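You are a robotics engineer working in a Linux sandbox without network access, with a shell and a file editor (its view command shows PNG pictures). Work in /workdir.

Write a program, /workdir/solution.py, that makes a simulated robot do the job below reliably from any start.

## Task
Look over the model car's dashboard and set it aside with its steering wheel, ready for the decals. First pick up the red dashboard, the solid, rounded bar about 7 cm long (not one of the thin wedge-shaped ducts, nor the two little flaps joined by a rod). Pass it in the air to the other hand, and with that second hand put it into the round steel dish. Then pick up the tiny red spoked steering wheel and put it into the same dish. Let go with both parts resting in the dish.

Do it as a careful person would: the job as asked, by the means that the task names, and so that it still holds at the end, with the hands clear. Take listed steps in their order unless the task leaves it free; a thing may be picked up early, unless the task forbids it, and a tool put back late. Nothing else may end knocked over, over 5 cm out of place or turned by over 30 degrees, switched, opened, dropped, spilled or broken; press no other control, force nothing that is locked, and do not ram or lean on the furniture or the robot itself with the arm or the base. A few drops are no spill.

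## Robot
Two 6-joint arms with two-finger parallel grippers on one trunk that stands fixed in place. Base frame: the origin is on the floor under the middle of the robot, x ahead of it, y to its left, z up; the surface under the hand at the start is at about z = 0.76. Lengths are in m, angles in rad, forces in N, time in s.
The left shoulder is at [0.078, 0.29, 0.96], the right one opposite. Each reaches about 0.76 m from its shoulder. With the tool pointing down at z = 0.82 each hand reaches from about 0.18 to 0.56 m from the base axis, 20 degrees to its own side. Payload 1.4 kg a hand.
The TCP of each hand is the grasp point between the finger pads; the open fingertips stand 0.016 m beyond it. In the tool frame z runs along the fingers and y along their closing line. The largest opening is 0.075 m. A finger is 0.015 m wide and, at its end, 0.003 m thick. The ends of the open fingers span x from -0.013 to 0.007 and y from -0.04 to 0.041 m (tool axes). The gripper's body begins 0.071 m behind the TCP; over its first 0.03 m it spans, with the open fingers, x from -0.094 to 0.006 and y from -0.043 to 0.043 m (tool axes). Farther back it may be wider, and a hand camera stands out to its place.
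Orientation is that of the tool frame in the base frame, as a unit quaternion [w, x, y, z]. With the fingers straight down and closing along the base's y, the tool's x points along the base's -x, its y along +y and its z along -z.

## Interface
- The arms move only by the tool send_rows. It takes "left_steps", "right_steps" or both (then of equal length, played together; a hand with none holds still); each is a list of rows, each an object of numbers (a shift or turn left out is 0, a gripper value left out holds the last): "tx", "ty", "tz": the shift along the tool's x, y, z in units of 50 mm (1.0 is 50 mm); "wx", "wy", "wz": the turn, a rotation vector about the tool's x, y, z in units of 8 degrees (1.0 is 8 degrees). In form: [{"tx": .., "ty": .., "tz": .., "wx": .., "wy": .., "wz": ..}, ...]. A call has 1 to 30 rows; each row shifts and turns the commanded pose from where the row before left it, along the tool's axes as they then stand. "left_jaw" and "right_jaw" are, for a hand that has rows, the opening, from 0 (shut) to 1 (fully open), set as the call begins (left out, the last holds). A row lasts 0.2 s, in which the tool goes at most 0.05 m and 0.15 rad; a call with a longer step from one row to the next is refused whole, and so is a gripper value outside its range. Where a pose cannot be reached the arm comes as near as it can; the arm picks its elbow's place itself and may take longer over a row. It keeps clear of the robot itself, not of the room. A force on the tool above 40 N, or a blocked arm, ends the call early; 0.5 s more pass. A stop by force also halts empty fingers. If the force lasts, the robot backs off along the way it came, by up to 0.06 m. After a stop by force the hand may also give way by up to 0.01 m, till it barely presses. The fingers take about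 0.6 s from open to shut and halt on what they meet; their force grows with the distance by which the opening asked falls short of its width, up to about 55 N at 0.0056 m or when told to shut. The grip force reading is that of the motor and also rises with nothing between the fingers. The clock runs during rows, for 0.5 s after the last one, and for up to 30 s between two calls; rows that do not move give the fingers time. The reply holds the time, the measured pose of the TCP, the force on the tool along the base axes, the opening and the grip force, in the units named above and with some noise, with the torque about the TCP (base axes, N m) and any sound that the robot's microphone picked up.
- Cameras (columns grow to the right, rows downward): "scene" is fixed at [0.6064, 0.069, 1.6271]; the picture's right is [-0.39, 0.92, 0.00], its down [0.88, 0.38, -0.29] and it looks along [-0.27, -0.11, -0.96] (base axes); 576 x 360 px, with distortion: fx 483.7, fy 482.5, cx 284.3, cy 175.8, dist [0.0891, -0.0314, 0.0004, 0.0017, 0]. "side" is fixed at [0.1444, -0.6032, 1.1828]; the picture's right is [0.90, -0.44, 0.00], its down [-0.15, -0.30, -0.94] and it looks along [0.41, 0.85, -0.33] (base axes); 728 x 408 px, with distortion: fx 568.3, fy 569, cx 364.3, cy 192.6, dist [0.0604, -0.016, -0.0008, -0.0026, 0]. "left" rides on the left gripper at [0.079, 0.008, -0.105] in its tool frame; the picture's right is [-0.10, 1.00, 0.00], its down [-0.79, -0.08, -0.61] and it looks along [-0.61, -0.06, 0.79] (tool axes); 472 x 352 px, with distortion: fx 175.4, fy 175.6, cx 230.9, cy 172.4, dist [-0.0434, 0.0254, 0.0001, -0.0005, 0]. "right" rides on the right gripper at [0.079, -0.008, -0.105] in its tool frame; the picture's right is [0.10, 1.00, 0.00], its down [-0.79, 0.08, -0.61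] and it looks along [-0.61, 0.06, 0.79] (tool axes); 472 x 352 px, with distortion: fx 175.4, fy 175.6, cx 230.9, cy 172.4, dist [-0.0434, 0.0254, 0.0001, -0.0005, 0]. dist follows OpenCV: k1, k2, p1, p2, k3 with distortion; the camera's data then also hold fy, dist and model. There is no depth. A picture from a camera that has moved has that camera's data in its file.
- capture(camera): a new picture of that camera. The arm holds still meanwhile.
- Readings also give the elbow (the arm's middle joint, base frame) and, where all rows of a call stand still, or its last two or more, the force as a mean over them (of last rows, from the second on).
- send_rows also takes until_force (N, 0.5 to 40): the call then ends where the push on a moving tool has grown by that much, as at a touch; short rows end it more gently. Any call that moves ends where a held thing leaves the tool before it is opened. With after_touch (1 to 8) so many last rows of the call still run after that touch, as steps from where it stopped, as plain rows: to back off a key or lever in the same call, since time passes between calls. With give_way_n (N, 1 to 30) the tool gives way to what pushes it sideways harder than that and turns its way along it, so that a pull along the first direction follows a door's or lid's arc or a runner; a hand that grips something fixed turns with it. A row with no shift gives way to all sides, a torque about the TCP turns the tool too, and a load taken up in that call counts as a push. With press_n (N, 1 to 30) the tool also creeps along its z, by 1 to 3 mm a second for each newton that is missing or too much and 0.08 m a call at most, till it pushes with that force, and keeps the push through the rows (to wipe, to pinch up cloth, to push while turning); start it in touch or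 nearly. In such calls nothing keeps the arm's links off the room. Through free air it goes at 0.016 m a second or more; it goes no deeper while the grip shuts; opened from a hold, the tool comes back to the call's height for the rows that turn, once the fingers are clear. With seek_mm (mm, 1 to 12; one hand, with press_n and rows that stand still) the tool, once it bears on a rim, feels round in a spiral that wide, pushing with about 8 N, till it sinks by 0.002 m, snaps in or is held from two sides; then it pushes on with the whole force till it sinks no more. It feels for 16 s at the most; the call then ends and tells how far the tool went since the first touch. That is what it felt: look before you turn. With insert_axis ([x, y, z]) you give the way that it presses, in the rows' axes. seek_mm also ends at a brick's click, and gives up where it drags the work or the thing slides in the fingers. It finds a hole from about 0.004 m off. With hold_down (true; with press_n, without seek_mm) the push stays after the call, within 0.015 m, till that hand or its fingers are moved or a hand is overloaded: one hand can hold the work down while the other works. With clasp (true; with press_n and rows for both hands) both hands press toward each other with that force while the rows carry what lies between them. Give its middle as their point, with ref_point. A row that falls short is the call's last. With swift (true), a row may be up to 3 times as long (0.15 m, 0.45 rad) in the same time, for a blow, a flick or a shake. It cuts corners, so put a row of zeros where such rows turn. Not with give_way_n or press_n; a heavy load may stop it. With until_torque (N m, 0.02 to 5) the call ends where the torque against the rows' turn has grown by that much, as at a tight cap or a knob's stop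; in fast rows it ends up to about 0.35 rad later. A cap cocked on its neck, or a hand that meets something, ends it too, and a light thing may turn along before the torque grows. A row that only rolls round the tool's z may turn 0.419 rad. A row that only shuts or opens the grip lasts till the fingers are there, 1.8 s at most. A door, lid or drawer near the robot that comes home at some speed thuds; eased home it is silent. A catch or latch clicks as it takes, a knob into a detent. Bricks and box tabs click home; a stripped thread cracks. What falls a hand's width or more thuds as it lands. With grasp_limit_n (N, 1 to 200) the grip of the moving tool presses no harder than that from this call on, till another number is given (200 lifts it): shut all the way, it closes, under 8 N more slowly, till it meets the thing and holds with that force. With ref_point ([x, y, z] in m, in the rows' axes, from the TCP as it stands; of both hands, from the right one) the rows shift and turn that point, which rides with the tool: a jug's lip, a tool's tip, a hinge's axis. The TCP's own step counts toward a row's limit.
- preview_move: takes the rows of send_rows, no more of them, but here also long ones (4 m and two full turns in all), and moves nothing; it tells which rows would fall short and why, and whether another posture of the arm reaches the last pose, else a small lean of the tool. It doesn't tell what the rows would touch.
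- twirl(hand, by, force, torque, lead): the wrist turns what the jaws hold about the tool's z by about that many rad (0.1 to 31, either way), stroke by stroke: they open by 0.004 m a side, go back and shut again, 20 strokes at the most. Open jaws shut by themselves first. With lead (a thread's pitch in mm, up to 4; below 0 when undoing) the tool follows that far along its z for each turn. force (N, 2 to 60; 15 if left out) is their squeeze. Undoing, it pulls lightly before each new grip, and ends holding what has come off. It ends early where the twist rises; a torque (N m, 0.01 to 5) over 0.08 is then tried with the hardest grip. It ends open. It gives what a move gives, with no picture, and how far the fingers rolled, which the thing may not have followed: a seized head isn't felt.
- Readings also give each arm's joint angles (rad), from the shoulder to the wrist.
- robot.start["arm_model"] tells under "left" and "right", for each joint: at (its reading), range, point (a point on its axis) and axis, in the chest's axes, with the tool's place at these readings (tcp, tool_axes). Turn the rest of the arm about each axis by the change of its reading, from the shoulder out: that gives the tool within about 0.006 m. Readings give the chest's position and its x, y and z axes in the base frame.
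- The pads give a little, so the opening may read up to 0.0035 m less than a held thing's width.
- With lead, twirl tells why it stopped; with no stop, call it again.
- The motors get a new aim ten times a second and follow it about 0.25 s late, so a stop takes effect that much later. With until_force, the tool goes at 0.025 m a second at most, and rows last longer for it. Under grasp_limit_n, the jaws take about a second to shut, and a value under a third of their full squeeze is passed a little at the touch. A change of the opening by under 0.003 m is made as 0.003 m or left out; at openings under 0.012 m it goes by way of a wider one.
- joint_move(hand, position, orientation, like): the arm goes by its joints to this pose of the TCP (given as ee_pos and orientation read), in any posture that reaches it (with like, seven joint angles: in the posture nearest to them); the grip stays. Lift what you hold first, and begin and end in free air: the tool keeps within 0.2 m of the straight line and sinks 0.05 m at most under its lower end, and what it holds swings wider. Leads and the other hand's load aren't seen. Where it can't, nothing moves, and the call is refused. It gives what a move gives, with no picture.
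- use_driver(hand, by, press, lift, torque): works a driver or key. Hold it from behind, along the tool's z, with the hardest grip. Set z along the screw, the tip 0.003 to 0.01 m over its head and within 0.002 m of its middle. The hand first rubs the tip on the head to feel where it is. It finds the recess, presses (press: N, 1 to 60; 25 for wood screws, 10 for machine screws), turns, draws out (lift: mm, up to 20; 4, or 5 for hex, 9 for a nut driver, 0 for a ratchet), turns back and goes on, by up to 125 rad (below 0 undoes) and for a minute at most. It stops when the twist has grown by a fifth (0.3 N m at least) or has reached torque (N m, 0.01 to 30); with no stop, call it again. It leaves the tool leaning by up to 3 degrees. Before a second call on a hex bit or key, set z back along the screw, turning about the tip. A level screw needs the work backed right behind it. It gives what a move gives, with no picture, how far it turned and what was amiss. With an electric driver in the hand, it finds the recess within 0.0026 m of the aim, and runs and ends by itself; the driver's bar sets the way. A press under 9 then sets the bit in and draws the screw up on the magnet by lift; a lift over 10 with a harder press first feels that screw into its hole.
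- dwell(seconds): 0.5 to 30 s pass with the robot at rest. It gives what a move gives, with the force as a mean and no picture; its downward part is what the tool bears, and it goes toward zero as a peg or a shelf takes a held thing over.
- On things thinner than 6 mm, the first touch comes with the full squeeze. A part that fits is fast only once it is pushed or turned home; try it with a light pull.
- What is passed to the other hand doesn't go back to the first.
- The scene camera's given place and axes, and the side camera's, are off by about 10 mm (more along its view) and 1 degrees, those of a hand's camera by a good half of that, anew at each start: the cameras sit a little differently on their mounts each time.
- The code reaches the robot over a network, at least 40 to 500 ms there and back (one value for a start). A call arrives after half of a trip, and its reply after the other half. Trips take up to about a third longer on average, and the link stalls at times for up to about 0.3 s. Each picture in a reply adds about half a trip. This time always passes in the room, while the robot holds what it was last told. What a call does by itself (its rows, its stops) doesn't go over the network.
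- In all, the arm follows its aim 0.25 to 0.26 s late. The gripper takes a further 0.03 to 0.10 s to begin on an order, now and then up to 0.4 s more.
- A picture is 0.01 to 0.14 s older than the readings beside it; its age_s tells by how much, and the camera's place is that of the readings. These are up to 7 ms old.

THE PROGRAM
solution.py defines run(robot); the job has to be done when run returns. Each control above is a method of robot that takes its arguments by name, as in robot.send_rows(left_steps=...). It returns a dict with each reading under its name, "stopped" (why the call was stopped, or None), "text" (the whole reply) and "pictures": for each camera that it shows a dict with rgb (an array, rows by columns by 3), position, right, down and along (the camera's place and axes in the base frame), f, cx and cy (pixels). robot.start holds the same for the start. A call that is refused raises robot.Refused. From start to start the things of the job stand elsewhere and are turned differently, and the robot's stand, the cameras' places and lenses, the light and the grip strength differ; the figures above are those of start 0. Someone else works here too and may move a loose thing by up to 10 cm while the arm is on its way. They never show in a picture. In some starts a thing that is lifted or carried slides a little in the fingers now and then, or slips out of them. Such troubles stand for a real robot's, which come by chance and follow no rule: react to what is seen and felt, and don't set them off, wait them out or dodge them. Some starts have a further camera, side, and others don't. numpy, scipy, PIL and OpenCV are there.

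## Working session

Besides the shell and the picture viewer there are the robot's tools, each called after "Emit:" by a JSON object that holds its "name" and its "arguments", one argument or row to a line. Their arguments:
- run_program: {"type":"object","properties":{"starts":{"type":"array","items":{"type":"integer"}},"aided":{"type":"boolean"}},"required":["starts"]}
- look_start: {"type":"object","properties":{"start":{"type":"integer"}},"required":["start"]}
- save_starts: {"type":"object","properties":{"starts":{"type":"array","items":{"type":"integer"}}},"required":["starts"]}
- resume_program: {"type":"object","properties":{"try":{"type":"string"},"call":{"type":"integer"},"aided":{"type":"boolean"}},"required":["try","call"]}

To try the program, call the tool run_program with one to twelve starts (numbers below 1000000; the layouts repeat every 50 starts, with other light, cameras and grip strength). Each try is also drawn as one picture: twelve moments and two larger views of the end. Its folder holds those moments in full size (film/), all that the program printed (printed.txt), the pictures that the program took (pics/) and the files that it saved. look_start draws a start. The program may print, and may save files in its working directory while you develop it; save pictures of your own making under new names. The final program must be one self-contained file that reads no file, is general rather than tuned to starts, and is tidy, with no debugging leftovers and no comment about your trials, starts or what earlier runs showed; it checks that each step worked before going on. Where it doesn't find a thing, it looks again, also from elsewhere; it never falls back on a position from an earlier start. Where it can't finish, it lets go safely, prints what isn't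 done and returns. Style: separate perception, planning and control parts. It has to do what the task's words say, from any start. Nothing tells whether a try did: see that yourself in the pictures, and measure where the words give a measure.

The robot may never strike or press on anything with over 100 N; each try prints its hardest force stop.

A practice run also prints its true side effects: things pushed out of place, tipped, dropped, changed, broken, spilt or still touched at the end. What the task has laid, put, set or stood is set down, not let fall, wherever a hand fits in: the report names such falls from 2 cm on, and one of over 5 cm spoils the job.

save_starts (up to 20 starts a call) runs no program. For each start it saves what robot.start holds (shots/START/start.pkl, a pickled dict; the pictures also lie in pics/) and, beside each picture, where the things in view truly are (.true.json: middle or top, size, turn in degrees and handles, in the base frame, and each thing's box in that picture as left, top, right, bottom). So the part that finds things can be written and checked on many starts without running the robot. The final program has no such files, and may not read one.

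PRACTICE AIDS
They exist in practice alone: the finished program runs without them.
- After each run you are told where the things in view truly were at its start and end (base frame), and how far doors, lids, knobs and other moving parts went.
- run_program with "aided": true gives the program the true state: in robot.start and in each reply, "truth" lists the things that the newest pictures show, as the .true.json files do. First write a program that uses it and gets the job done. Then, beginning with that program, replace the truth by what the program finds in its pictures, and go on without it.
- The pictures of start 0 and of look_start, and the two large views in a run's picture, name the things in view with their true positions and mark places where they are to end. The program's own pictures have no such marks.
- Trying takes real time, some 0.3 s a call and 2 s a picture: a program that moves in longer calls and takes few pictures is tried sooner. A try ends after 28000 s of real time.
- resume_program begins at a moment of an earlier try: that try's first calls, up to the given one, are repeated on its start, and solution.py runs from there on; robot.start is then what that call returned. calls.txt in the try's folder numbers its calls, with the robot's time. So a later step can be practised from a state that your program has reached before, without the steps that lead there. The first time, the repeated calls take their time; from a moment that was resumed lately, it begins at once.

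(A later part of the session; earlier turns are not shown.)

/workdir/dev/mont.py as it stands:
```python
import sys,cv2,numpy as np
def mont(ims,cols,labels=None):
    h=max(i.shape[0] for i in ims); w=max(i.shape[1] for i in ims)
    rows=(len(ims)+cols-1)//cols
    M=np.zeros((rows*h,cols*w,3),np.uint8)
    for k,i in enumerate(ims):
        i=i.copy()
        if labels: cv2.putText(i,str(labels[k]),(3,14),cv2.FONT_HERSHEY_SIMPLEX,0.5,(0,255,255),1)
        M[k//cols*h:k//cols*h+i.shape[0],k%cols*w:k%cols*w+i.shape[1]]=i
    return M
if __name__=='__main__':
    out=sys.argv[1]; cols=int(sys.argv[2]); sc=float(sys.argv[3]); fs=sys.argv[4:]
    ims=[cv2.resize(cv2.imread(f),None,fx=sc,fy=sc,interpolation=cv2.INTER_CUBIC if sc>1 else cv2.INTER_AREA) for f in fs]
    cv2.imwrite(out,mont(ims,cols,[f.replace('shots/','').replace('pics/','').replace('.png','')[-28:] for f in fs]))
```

View /workdir/dev/m.png

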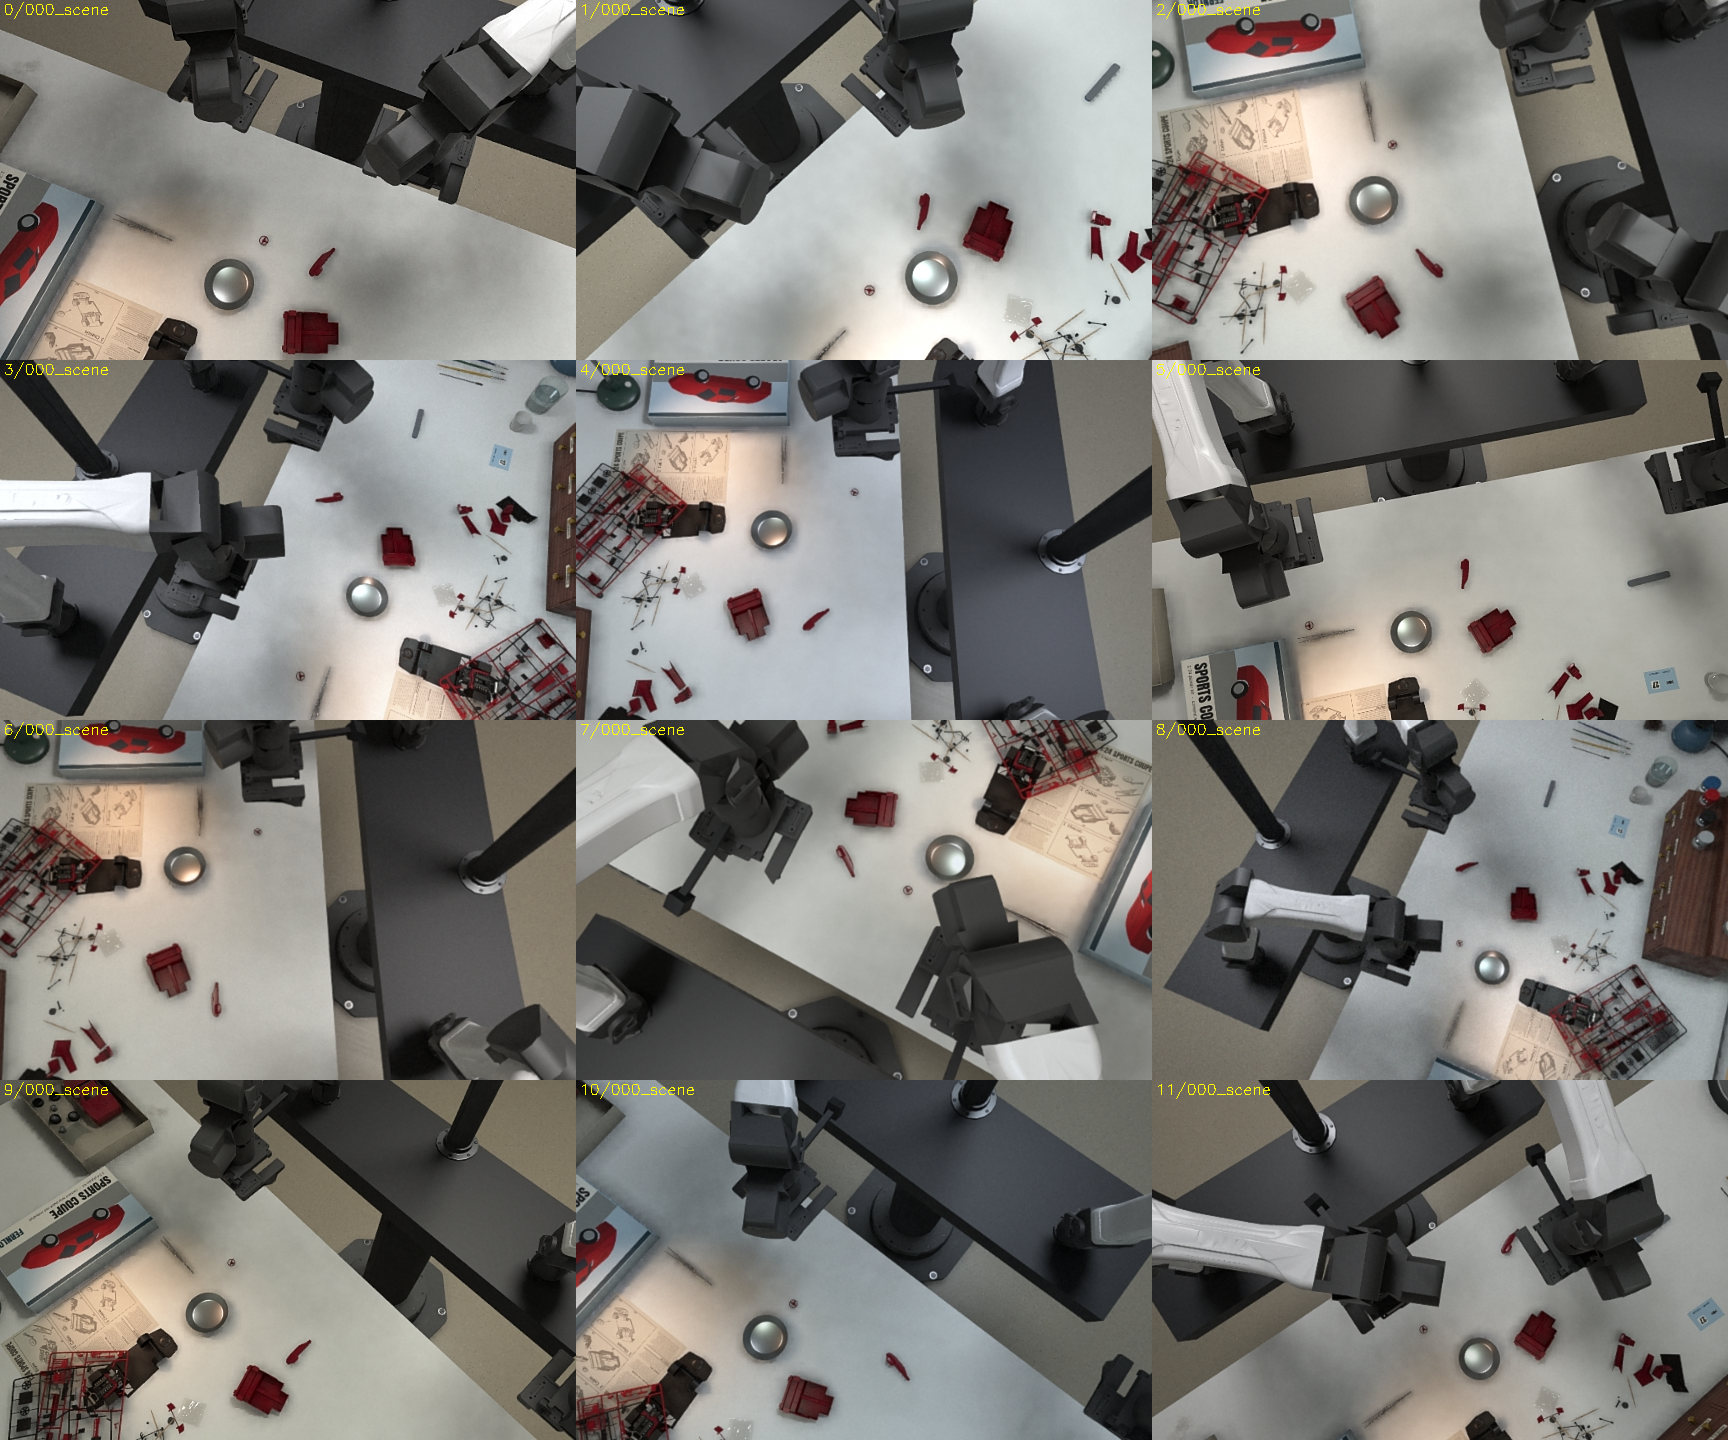

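```bash
cd /workdir; cat > dev/crops.py <<'E'
import json,cv2,sys,numpy as np
sys.path.insert(0,'dev')
from mont import mont
name=sys.argv[1]; half=int(sys.argv[2]); cams=sys.argv[3].split(',')
ims=[];L=[]
for s in range(20):
  for c in cams:
    im=cv2.imread(f'shots/{s}/pics/000_{c}.png')
    for t in json.load(open(f'shots/{s}/pics/000_{c}.true.json'))['things']:
        if t['name']==name and t.get('box'):
            b=t['box']; x=(b[0]+b[2])//2;y=(b[1]+b[3])//2
            p=cv2.copyMakeBorder(im,200,200,200,200,0)[200+y-half:200+y+half,200+x-half:200+x+half]
            if p.size: ims.append(cv2.resize(p,(220,220),interpolation=cv2.INTER_CUBIC)); L.append(f"{s}{c} {t['yaw']}")
cv2.imwrite('dev/m.png',mont(ims,8,L))
E
python3 dev/crops.py "red dashboard" 30 scene,side; python3 dev/mont.py dev/m2.png 3 0.8 $(for s in 1 2 3 4 5 6 7 8 9; do echo shots/$s/pics/000_side.png; done)
```

```text
(no output)
```

View /workdir/dev/m.png

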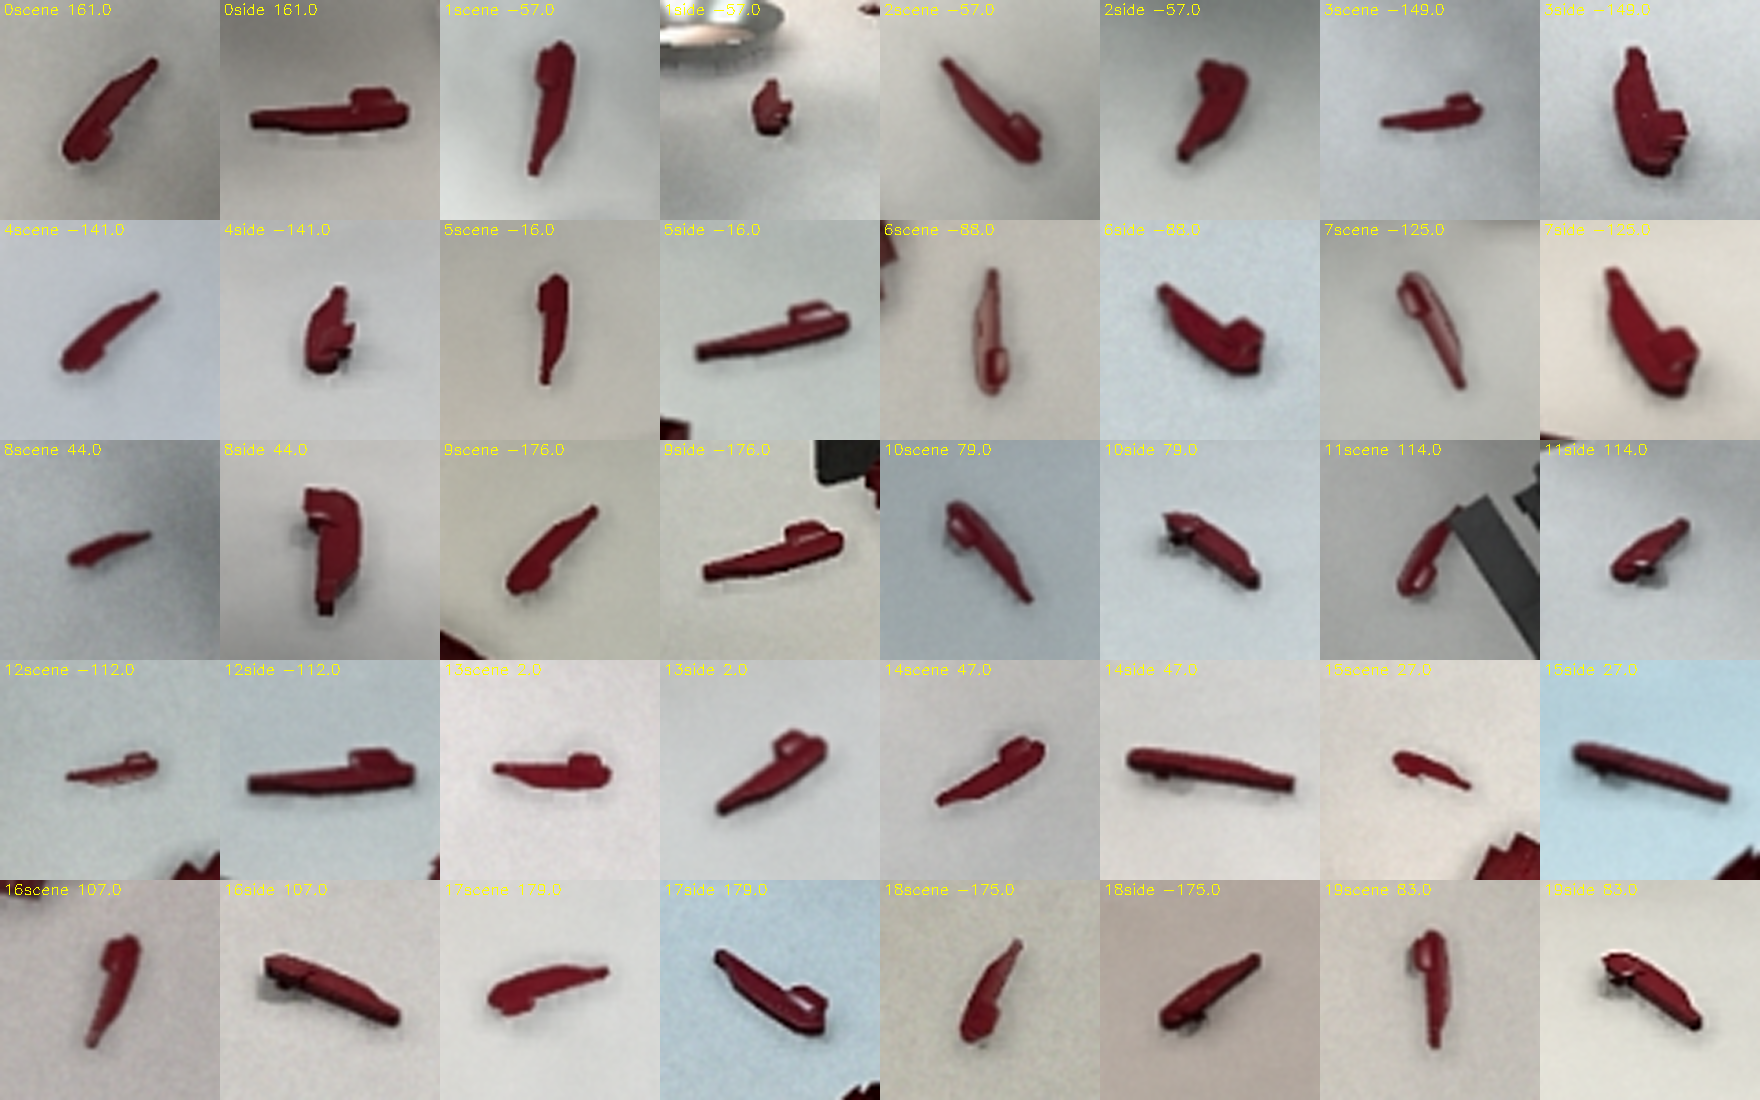

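View /workdir/dev/m2.png

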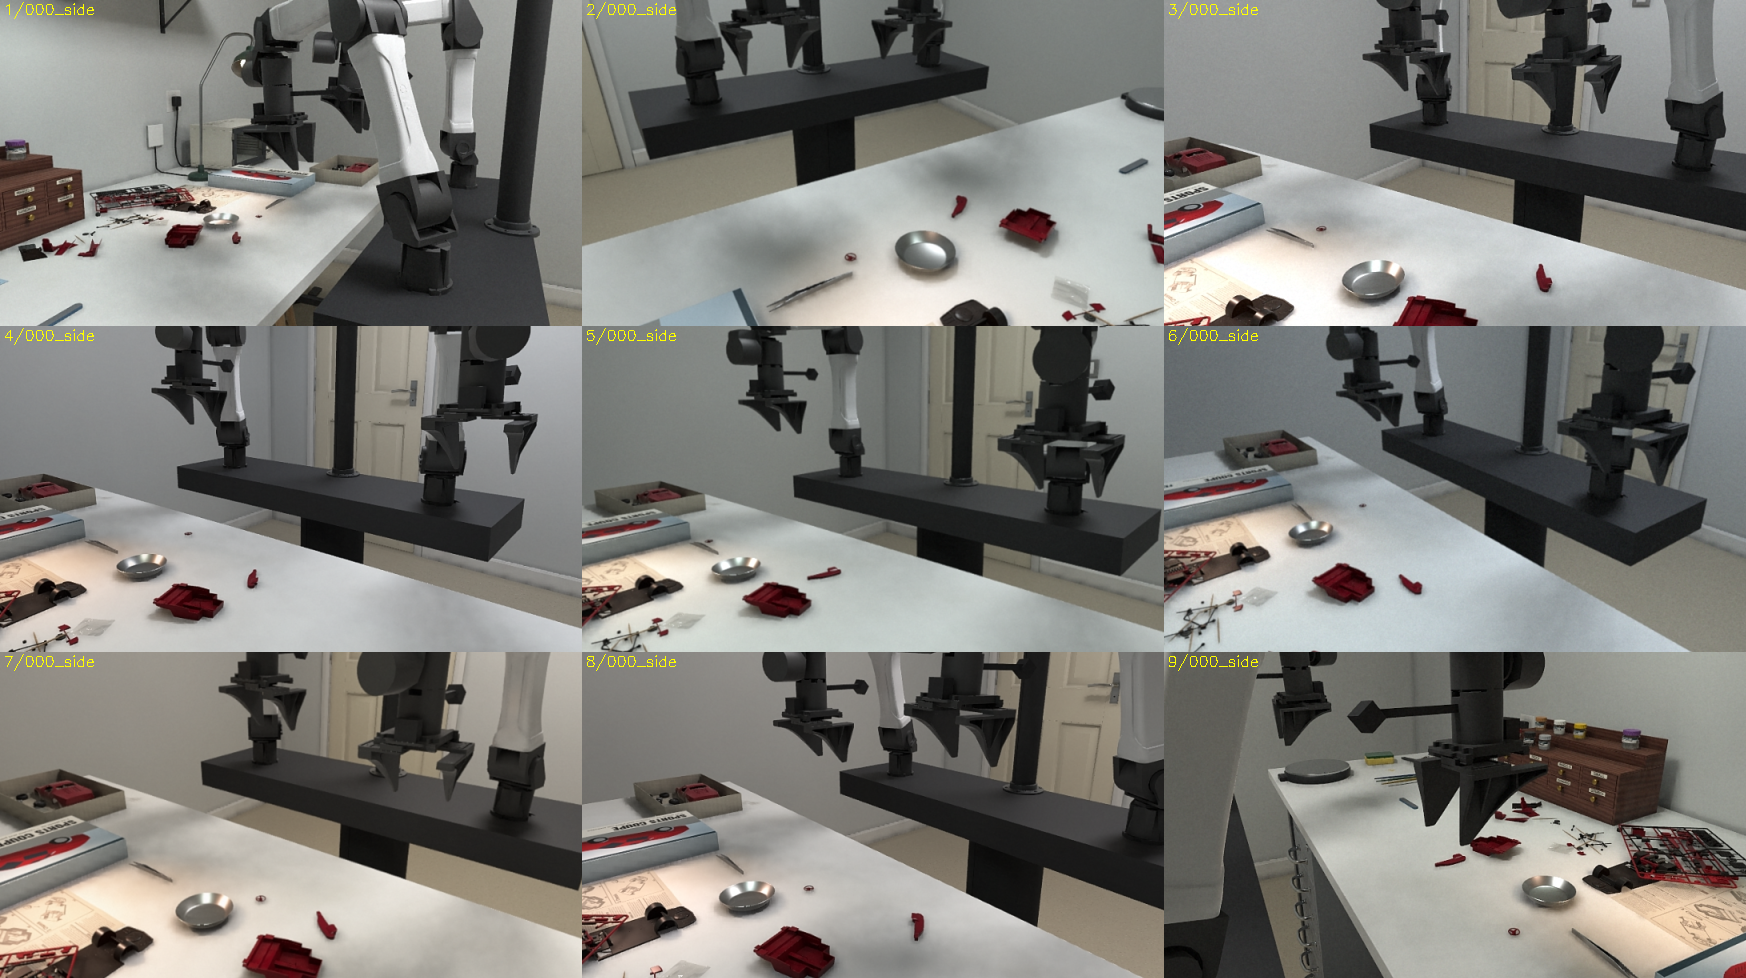

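```bash
cd /workdir; python3 dev/mont.py dev/m.png 2 1.9 shots/0/pics/000_left.png shots/0/pics/000_right.png shots/5/pics/000_left.png shots/7/pics/000_right.png
python3 - <<'E'
import cv2,sys,pickle,numpy as np
sys.path.insert(0,'dev')
from mont import mont
def c(s,x,y,h=110):
    im=cv2.imread(f'shots/{s}/pics/000_side.png'); im=cv2.copyMakeBorder(im,200,200,200,200,0)[200+y-h:200+y+h,200+x-h:200+x+h]
    im=(255*(im/255.)**0.55).astype(np.uint8)
    return cv2.resize(im,(600,600),interpolation=cv2.INTER_CUBIC)
cv2.imwrite('dev/m2.png',mont([c(0,300,150,150),c(9,370,130,150),c(7,440,110),c(5,590,130),c(3,500,80),c(8,490,100)],3))
from scipy.spatial.transform import Rotation as Ro
for s in range(20):
    d=pickle.load(open(f'shots/{s}/start.pkl','rb'))
    for h in ['left','right']:
        p=d['pictures'][h]; q=d[h+'_orientation']; R=Ro.from_quat(q[1:]+q[:1]).as_matrix()
        print(s,h,np.round(R.T@(p['position']-d[h+'_ee_pos']),4),np.round(R.T@p['along'],3),np.round(R.T@p['right'],3),p['f'],p['cx'],p['cy'],p['dist'],p['rgb'].shape,p['model'], d['pictures']['scene']['f'],d['pictures']['scene']['rgb'].shape)
E
```

```text
0 left [ 0.0796  0.0074 -0.1044] [-0.609 -0.06   0.791] [-0.096  0.995  0.002] 175.4 230.9 172.4 [-0.0434  0.0254  0.0001 -0.0005  0.    ] (352, 472, 3) radial 483.7 (360, 576, 3)
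0 right [ 0.0802 -0.0068 -0.1046] [-0.61  0.06  0.79] [0.099 0.995 0.001] 175.4 230.9 172.4 [-0.0434  0.0254  0.0001 -0.0005  0.    ] (352, 472, 3) radial 483.7 (360, 576, 3)
1 left [ 0.0789  0.0072 -0.1049] [-0.608 -0.059  0.792] [-0.097  0.995 -0.   ] 175.4 230.9 172.4 [-0.0434  0.0254  0.0001 -0.0005  0.    ] (352, 472, 3) radial 483.7 (360, 576, 3)
1 right [ 0.0799 -0.0084 -0.1044] [-0.61   0.059  0.791] [0.099 0.995 0.002] 175.4 230.9 172.4 [-0.0434  0.0254  0.0001 -0.0005  0.    ] (352, 472, 3) radial 483.7 (360, 576, 3)
2 left [ 0.0795  0.0077 -0.1044] [-0.608 -0.059  0.792] [-0.095  0.995  0.001] 175.4 230.9 172.4 [-0.0434  0.0254  0.0001 -0.0005  0.    ] (352, 472, 3) radial 483.7 (360, 576, 3)
2 right [ 0.0789 -0.0065 -0.1043] [-0.609  0.061  0.791] [ 0.098  0.995 -0.001] 175.4 230.9 172.4 [-0.0434  0.0254  0.0001 -0.0005  0.    ] (352, 472, 3) radial 483.7 (360, 576, 3)
3 left [ 0.0789  0.0077 -0.1044] [-0.61  -0.059  0.79 ] [-0.098  0.995 -0.002] 175.4 230.9 172.4 [-0.0434  0.0254  0.0001 -0.0005  0.    ] (352, 472, 3) radial 401.6 (360, 576, 3)
3 right [ 0.0794 -0.0088 -0.1046] [-0.61   0.062  0.79 ] [ 0.099  0.995 -0.002] 175.4 230.9 172.4 [-0.0434  0.0254  0.0001 -0.0005  0.    ] (352, 472, 3) radial 401.6 (360, 576, 3)
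4 left [ 0.0797  0.0078 -0.1045] [-0.61 -0.06  0.79] [-0.098  0.995 -0.001] 175.4 230.9 172.4 [-0.0434  0.0254  0.0001 -0.0005  0.    ] (352, 472, 3) radial 483.7 (360, 576, 3)
4 right [ 0.0794 -0.007  -0.1046] [-0.61  0.06  0.79] [ 0.098  0.995 -0.   ] 175.4 230.9 172.4 [-0.0434  0.0254  0.0001 -0.0005  0.    ] (352, 472, 3) radial 483.7 (360, 576, 3)
5 left [ 0.0786  0.0078 -0.1046] [-0.608 -0.059  0.792] [-0.097  0.995 -0.001] 175.4 230.9 172.4 [-0.0434  0.0254  0.0001 -0.0005  0.    ] (352, 472, 3) radial 458.6 (360, 576, 3)
5 right [ 0.079  -0.0088 -0.1047] [-0.609  0.061  0.791] [ 0.097  0.995 -0.001] 175.4 230.9 172.4 [-0.0434  0.0254  0.0001 -0.0005  0.    ] (352, 472, 3) radial 458.6 (360, 576, 3)
6 left [ 0.0791  0.0076 -0.1047] [-0.61 -0.06  0.79] [-0.098  0.995  0.   ] 175.4 230.9 172.4 [-0.0434  0.0254  0.0001 -0.0005  0.    ] (352, 472, 3) radial 483.7 (360, 576, 3)
6 right [ 0.0803 -0.0074 -0.1045] [-0.61   0.06   0.791] [0.098 0.995 0.   ] 175.4 230.9 172.4 [-0.0434  0.0254  0.0001 -0.0005  0.    ] (352, 472, 3) radial 483.7 (360, 576, 3)
7 left [ 0.0796  0.0078 -0.1044] [-0.609 -0.06   0.791] [-0.096  0.995  0.001] 175.4 230.9 172.4 [-0.0434  0.0254  0.0001 -0.0005  0.    ] (352, 472, 3) radial 483.7 (360, 576, 3)
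7 right [ 0.0799 -0.0067 -0.1047] [-0.609  0.06   0.791] [0.098 0.995 0.001] 175.4 230.9 172.4 [-0.0434  0.0254  0.0001 -0.0005  0.    ] (352, 472, 3) radial 483.7 (360, 576, 3)
8 left [ 0.0792  0.0076 -0.1045] [-0.61  -0.061  0.79 ] [-0.098  0.995  0.001] 175.4 230.9 172.4 [-0.0434  0.0254  0.0001 -0.0005  0.    ] (352, 472, 3) radial 483.7 (360, 576, 3)
8 right [ 0.0803 -0.0082 -0.1047] [-0.608  0.06   0.791] [ 0.098  0.995 -0.   ] 175.4 230.9 172.4 [-0.0434  0.0254  0.0001 -0.0005  0.    ] (352, 472, 3) radial 483.7 (360, 576, 3)
9 left [ 0.079   0.0081 -0.1046] [-0.608 -0.06   0.792] [-0.098  0.995 -0.   ] 175.4 230.9 172.4 [-0.0434  0.0254  0.0001 -0.0005  0.    ] (352, 472, 3) radial 483.7 (360, 576, 3)
9 right [ 0.0789 -0.0085 -0.1047] [-0.608  0.06   0.792] [ 0.098  0.995 -0.001] 175.4 230.9 172.4 [-0.0434  0.0254  0.0001 -0.0005  0.    ] (352, 472, 3) radial 483.7 (360, 576, 3)
10 left [ 0.0795  0.008  -0.1046] [-0.61  -0.059  0.791] [-0.096  0.995  0.   ] 175.4 230.9 172.4 [-0.0434  0.0254  0.0001 -0.0005  0.    ] (352, 472, 3) radial 483.7 (360, 576, 3)
10 right [ 0.0785 -0.007  -0.1048] [-0.609  0.061  0.791] [ 0.097  0.995 -0.001] 175.4 230.9 172.4 [-0.0434  0.0254  0.0001 -0.0005  0.    ] (352, 472, 3) radial 483.7 (360, 576, 3)
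11 left [ 0.0792  0.0075 -0.1048] [-0.609 -0.058  0.791] [-0.099  0.995 -0.003] 175.4 230.9 172.4 [-0.0434  0.0254  0.0001 -0.0005  0.    ] (352, 472, 3) radial 408.9 (360, 576, 3)
11 right [ 0.0798 -0.0084 -0.1048] [-0.608  0.061  0.791] [ 0.097  0.995 -0.002] 175.4 230.9 172.4 [-0.0434  0.0254  0.0001 -0.0005  0.    ] (352, 472, 3) radial 408.9 (360, 576, 3)
12 left [ 0.0794  0.0081 -0.1048] [-0.609 -0.06   0.791] [-0.099  0.995 -0.   ] 175.4 230.9 172.4 [-0.0434  0.0254  0.0001 -0.0005  0.    ] (352, 472, 3) radial 369.4 (360, 576, 3)
12 right [ 0.0784 -0.007  -0.1047] [-0.608  0.06   0.791] [ 0.096  0.995 -0.002] 175.4 230.9 172.4 [-0.0434  0.0254  0.0001 -0.0005  0.    ] (352, 472, 3) radial 369.4 (360, 576, 3)
13 left [ 0.0788  0.0078 -0.1045] [-0.61 -0.06  0.79] [-0.099  0.995 -0.001] 175.4 230.9 172.4 [-0.0434  0.0254  0.0001 -0.0005  0.    ] (352, 472, 3) radial 483.7 (360, 576, 3)
13 right [ 0.0785 -0.0092 -0.1047] [-0.609  0.06   0.791] [ 0.096  0.995 -0.001] 175.4 230.9 172.4 [-0.0434  0.0254  0.0001 -0.0005  0.    ] (352, 472, 3) radial 483.7 (360, 576, 3)
14 left [ 0.079   0.0073 -0.1045] [-0.609 -0.06   0.791] [-0.099  0.995 -0.001] 175.4 230.9 172.4 [-0.0434  0.0254  0.0001 -0.0005  0.    ] (352, 472, 3) radial 483.7 (360, 576, 3)
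14 right [ 0.0804 -0.0081 -0.1044] [-0.611  0.06   0.79 ] [ 0.097  0.995 -0.   ] 175.4 230.9 172.4 [-0.0434  0.0254  0.0001 -0.0005  0.    ] (352, 472, 3) radial 483.7 (360, 576, 3)
15 left [ 0.079   0.0078 -0.1046] [-0.61  -0.059  0.79 ] [-0.099  0.995 -0.002] 175.4 230.9 172.4 [-0.0434  0.0254  0.0001 -0.0005  0.    ] (352, 472, 3) radial 336.3 (360, 576, 3)
15 right [ 0.0785 -0.0089 -0.1044] [-0.611  0.061  0.79 ] [ 0.097  0.995 -0.002] 175.4 230.9 172.4 [-0.0434  0.0254  0.0001 -0.0005  0.    ] (352, 472, 3) radial 336.3 (360, 576, 3)
16 left [ 0.0791  0.0075 -0.1047] [-0.61 -0.06  0.79] [-0.099  0.995 -0.001] 175.4 230.9 172.4 [-0.0434  0.0254  0.0001 -0.0005  0.    ] (352, 472, 3) radial 483.7 (360, 576, 3)
16 right [ 0.0803 -0.0085 -0.1046] [-0.609  0.059  0.791] [0.097 0.995 0.001] 175.4 230.9 172.4 [-0.0434  0.0254  0.0001 -0.0005  0.    ] (352, 472, 3) radial 483.7 (360, 576, 3)
17 left [ 0.0792  0.0083 -0.1044] [-0.609 -0.061  0.791] [-0.099  0.995  0.   ] 175.4 230.9 172.4 [-0.0434  0.0254  0.0001 -0.0005  0.    ] (352, 472, 3) radial 483.7 (360, 576, 3)
17 right [ 0.0781 -0.0072 -0.1048] [-0.609  0.059  0.791] [ 0.096  0.995 -0.   ] 175.4 230.9 172.4 [-0.0434  0.0254  0.0001 -0.0005  0.    ] (352, 472, 3) radial 483.7 (360, 576, 3)
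18 left [ 0.0796  0.007  -0.1045] [-0.61  -0.058  0.79 ] [-0.097  0.995 -0.001] 175.4 230.9 172.4 [-0.0434  0.0254  0.0001 -0.0005  0.    ] (352, 472, 3) radial 483.7 (360, 576, 3)
18 right [ 0.0803 -0.0072 -0.1047] [-0.609  0.059  0.791] [0.097 0.995 0.   ] 175.4 230.9 172.4 [-0.0434  0.0254  0.0001 -0.0005  0.    ] (352, 472, 3) radial 483.7 (360, 576, 3)
19 left [ 0.0789  0.0077 -0.1048] [-0.61  -0.058  0.79 ] [-0.094  0.996  0.   ] 175.4 230.9 172.4 [-0.0434  0.0254  0.0001 -0.0005  0.    ] (352, 472, 3) radial 483.7 (360, 576, 3)
19 right [ 0.0796 -0.0086 -0.1048] [-0.609  0.061  0.791] [ 0.1    0.995 -0.001] 175.4 230.9 172.4 [-0.0434  0.0254  0.0001 -0.0005  0.    ] (352, 472, 3) radial 483.7 (360, 576, 3)
```

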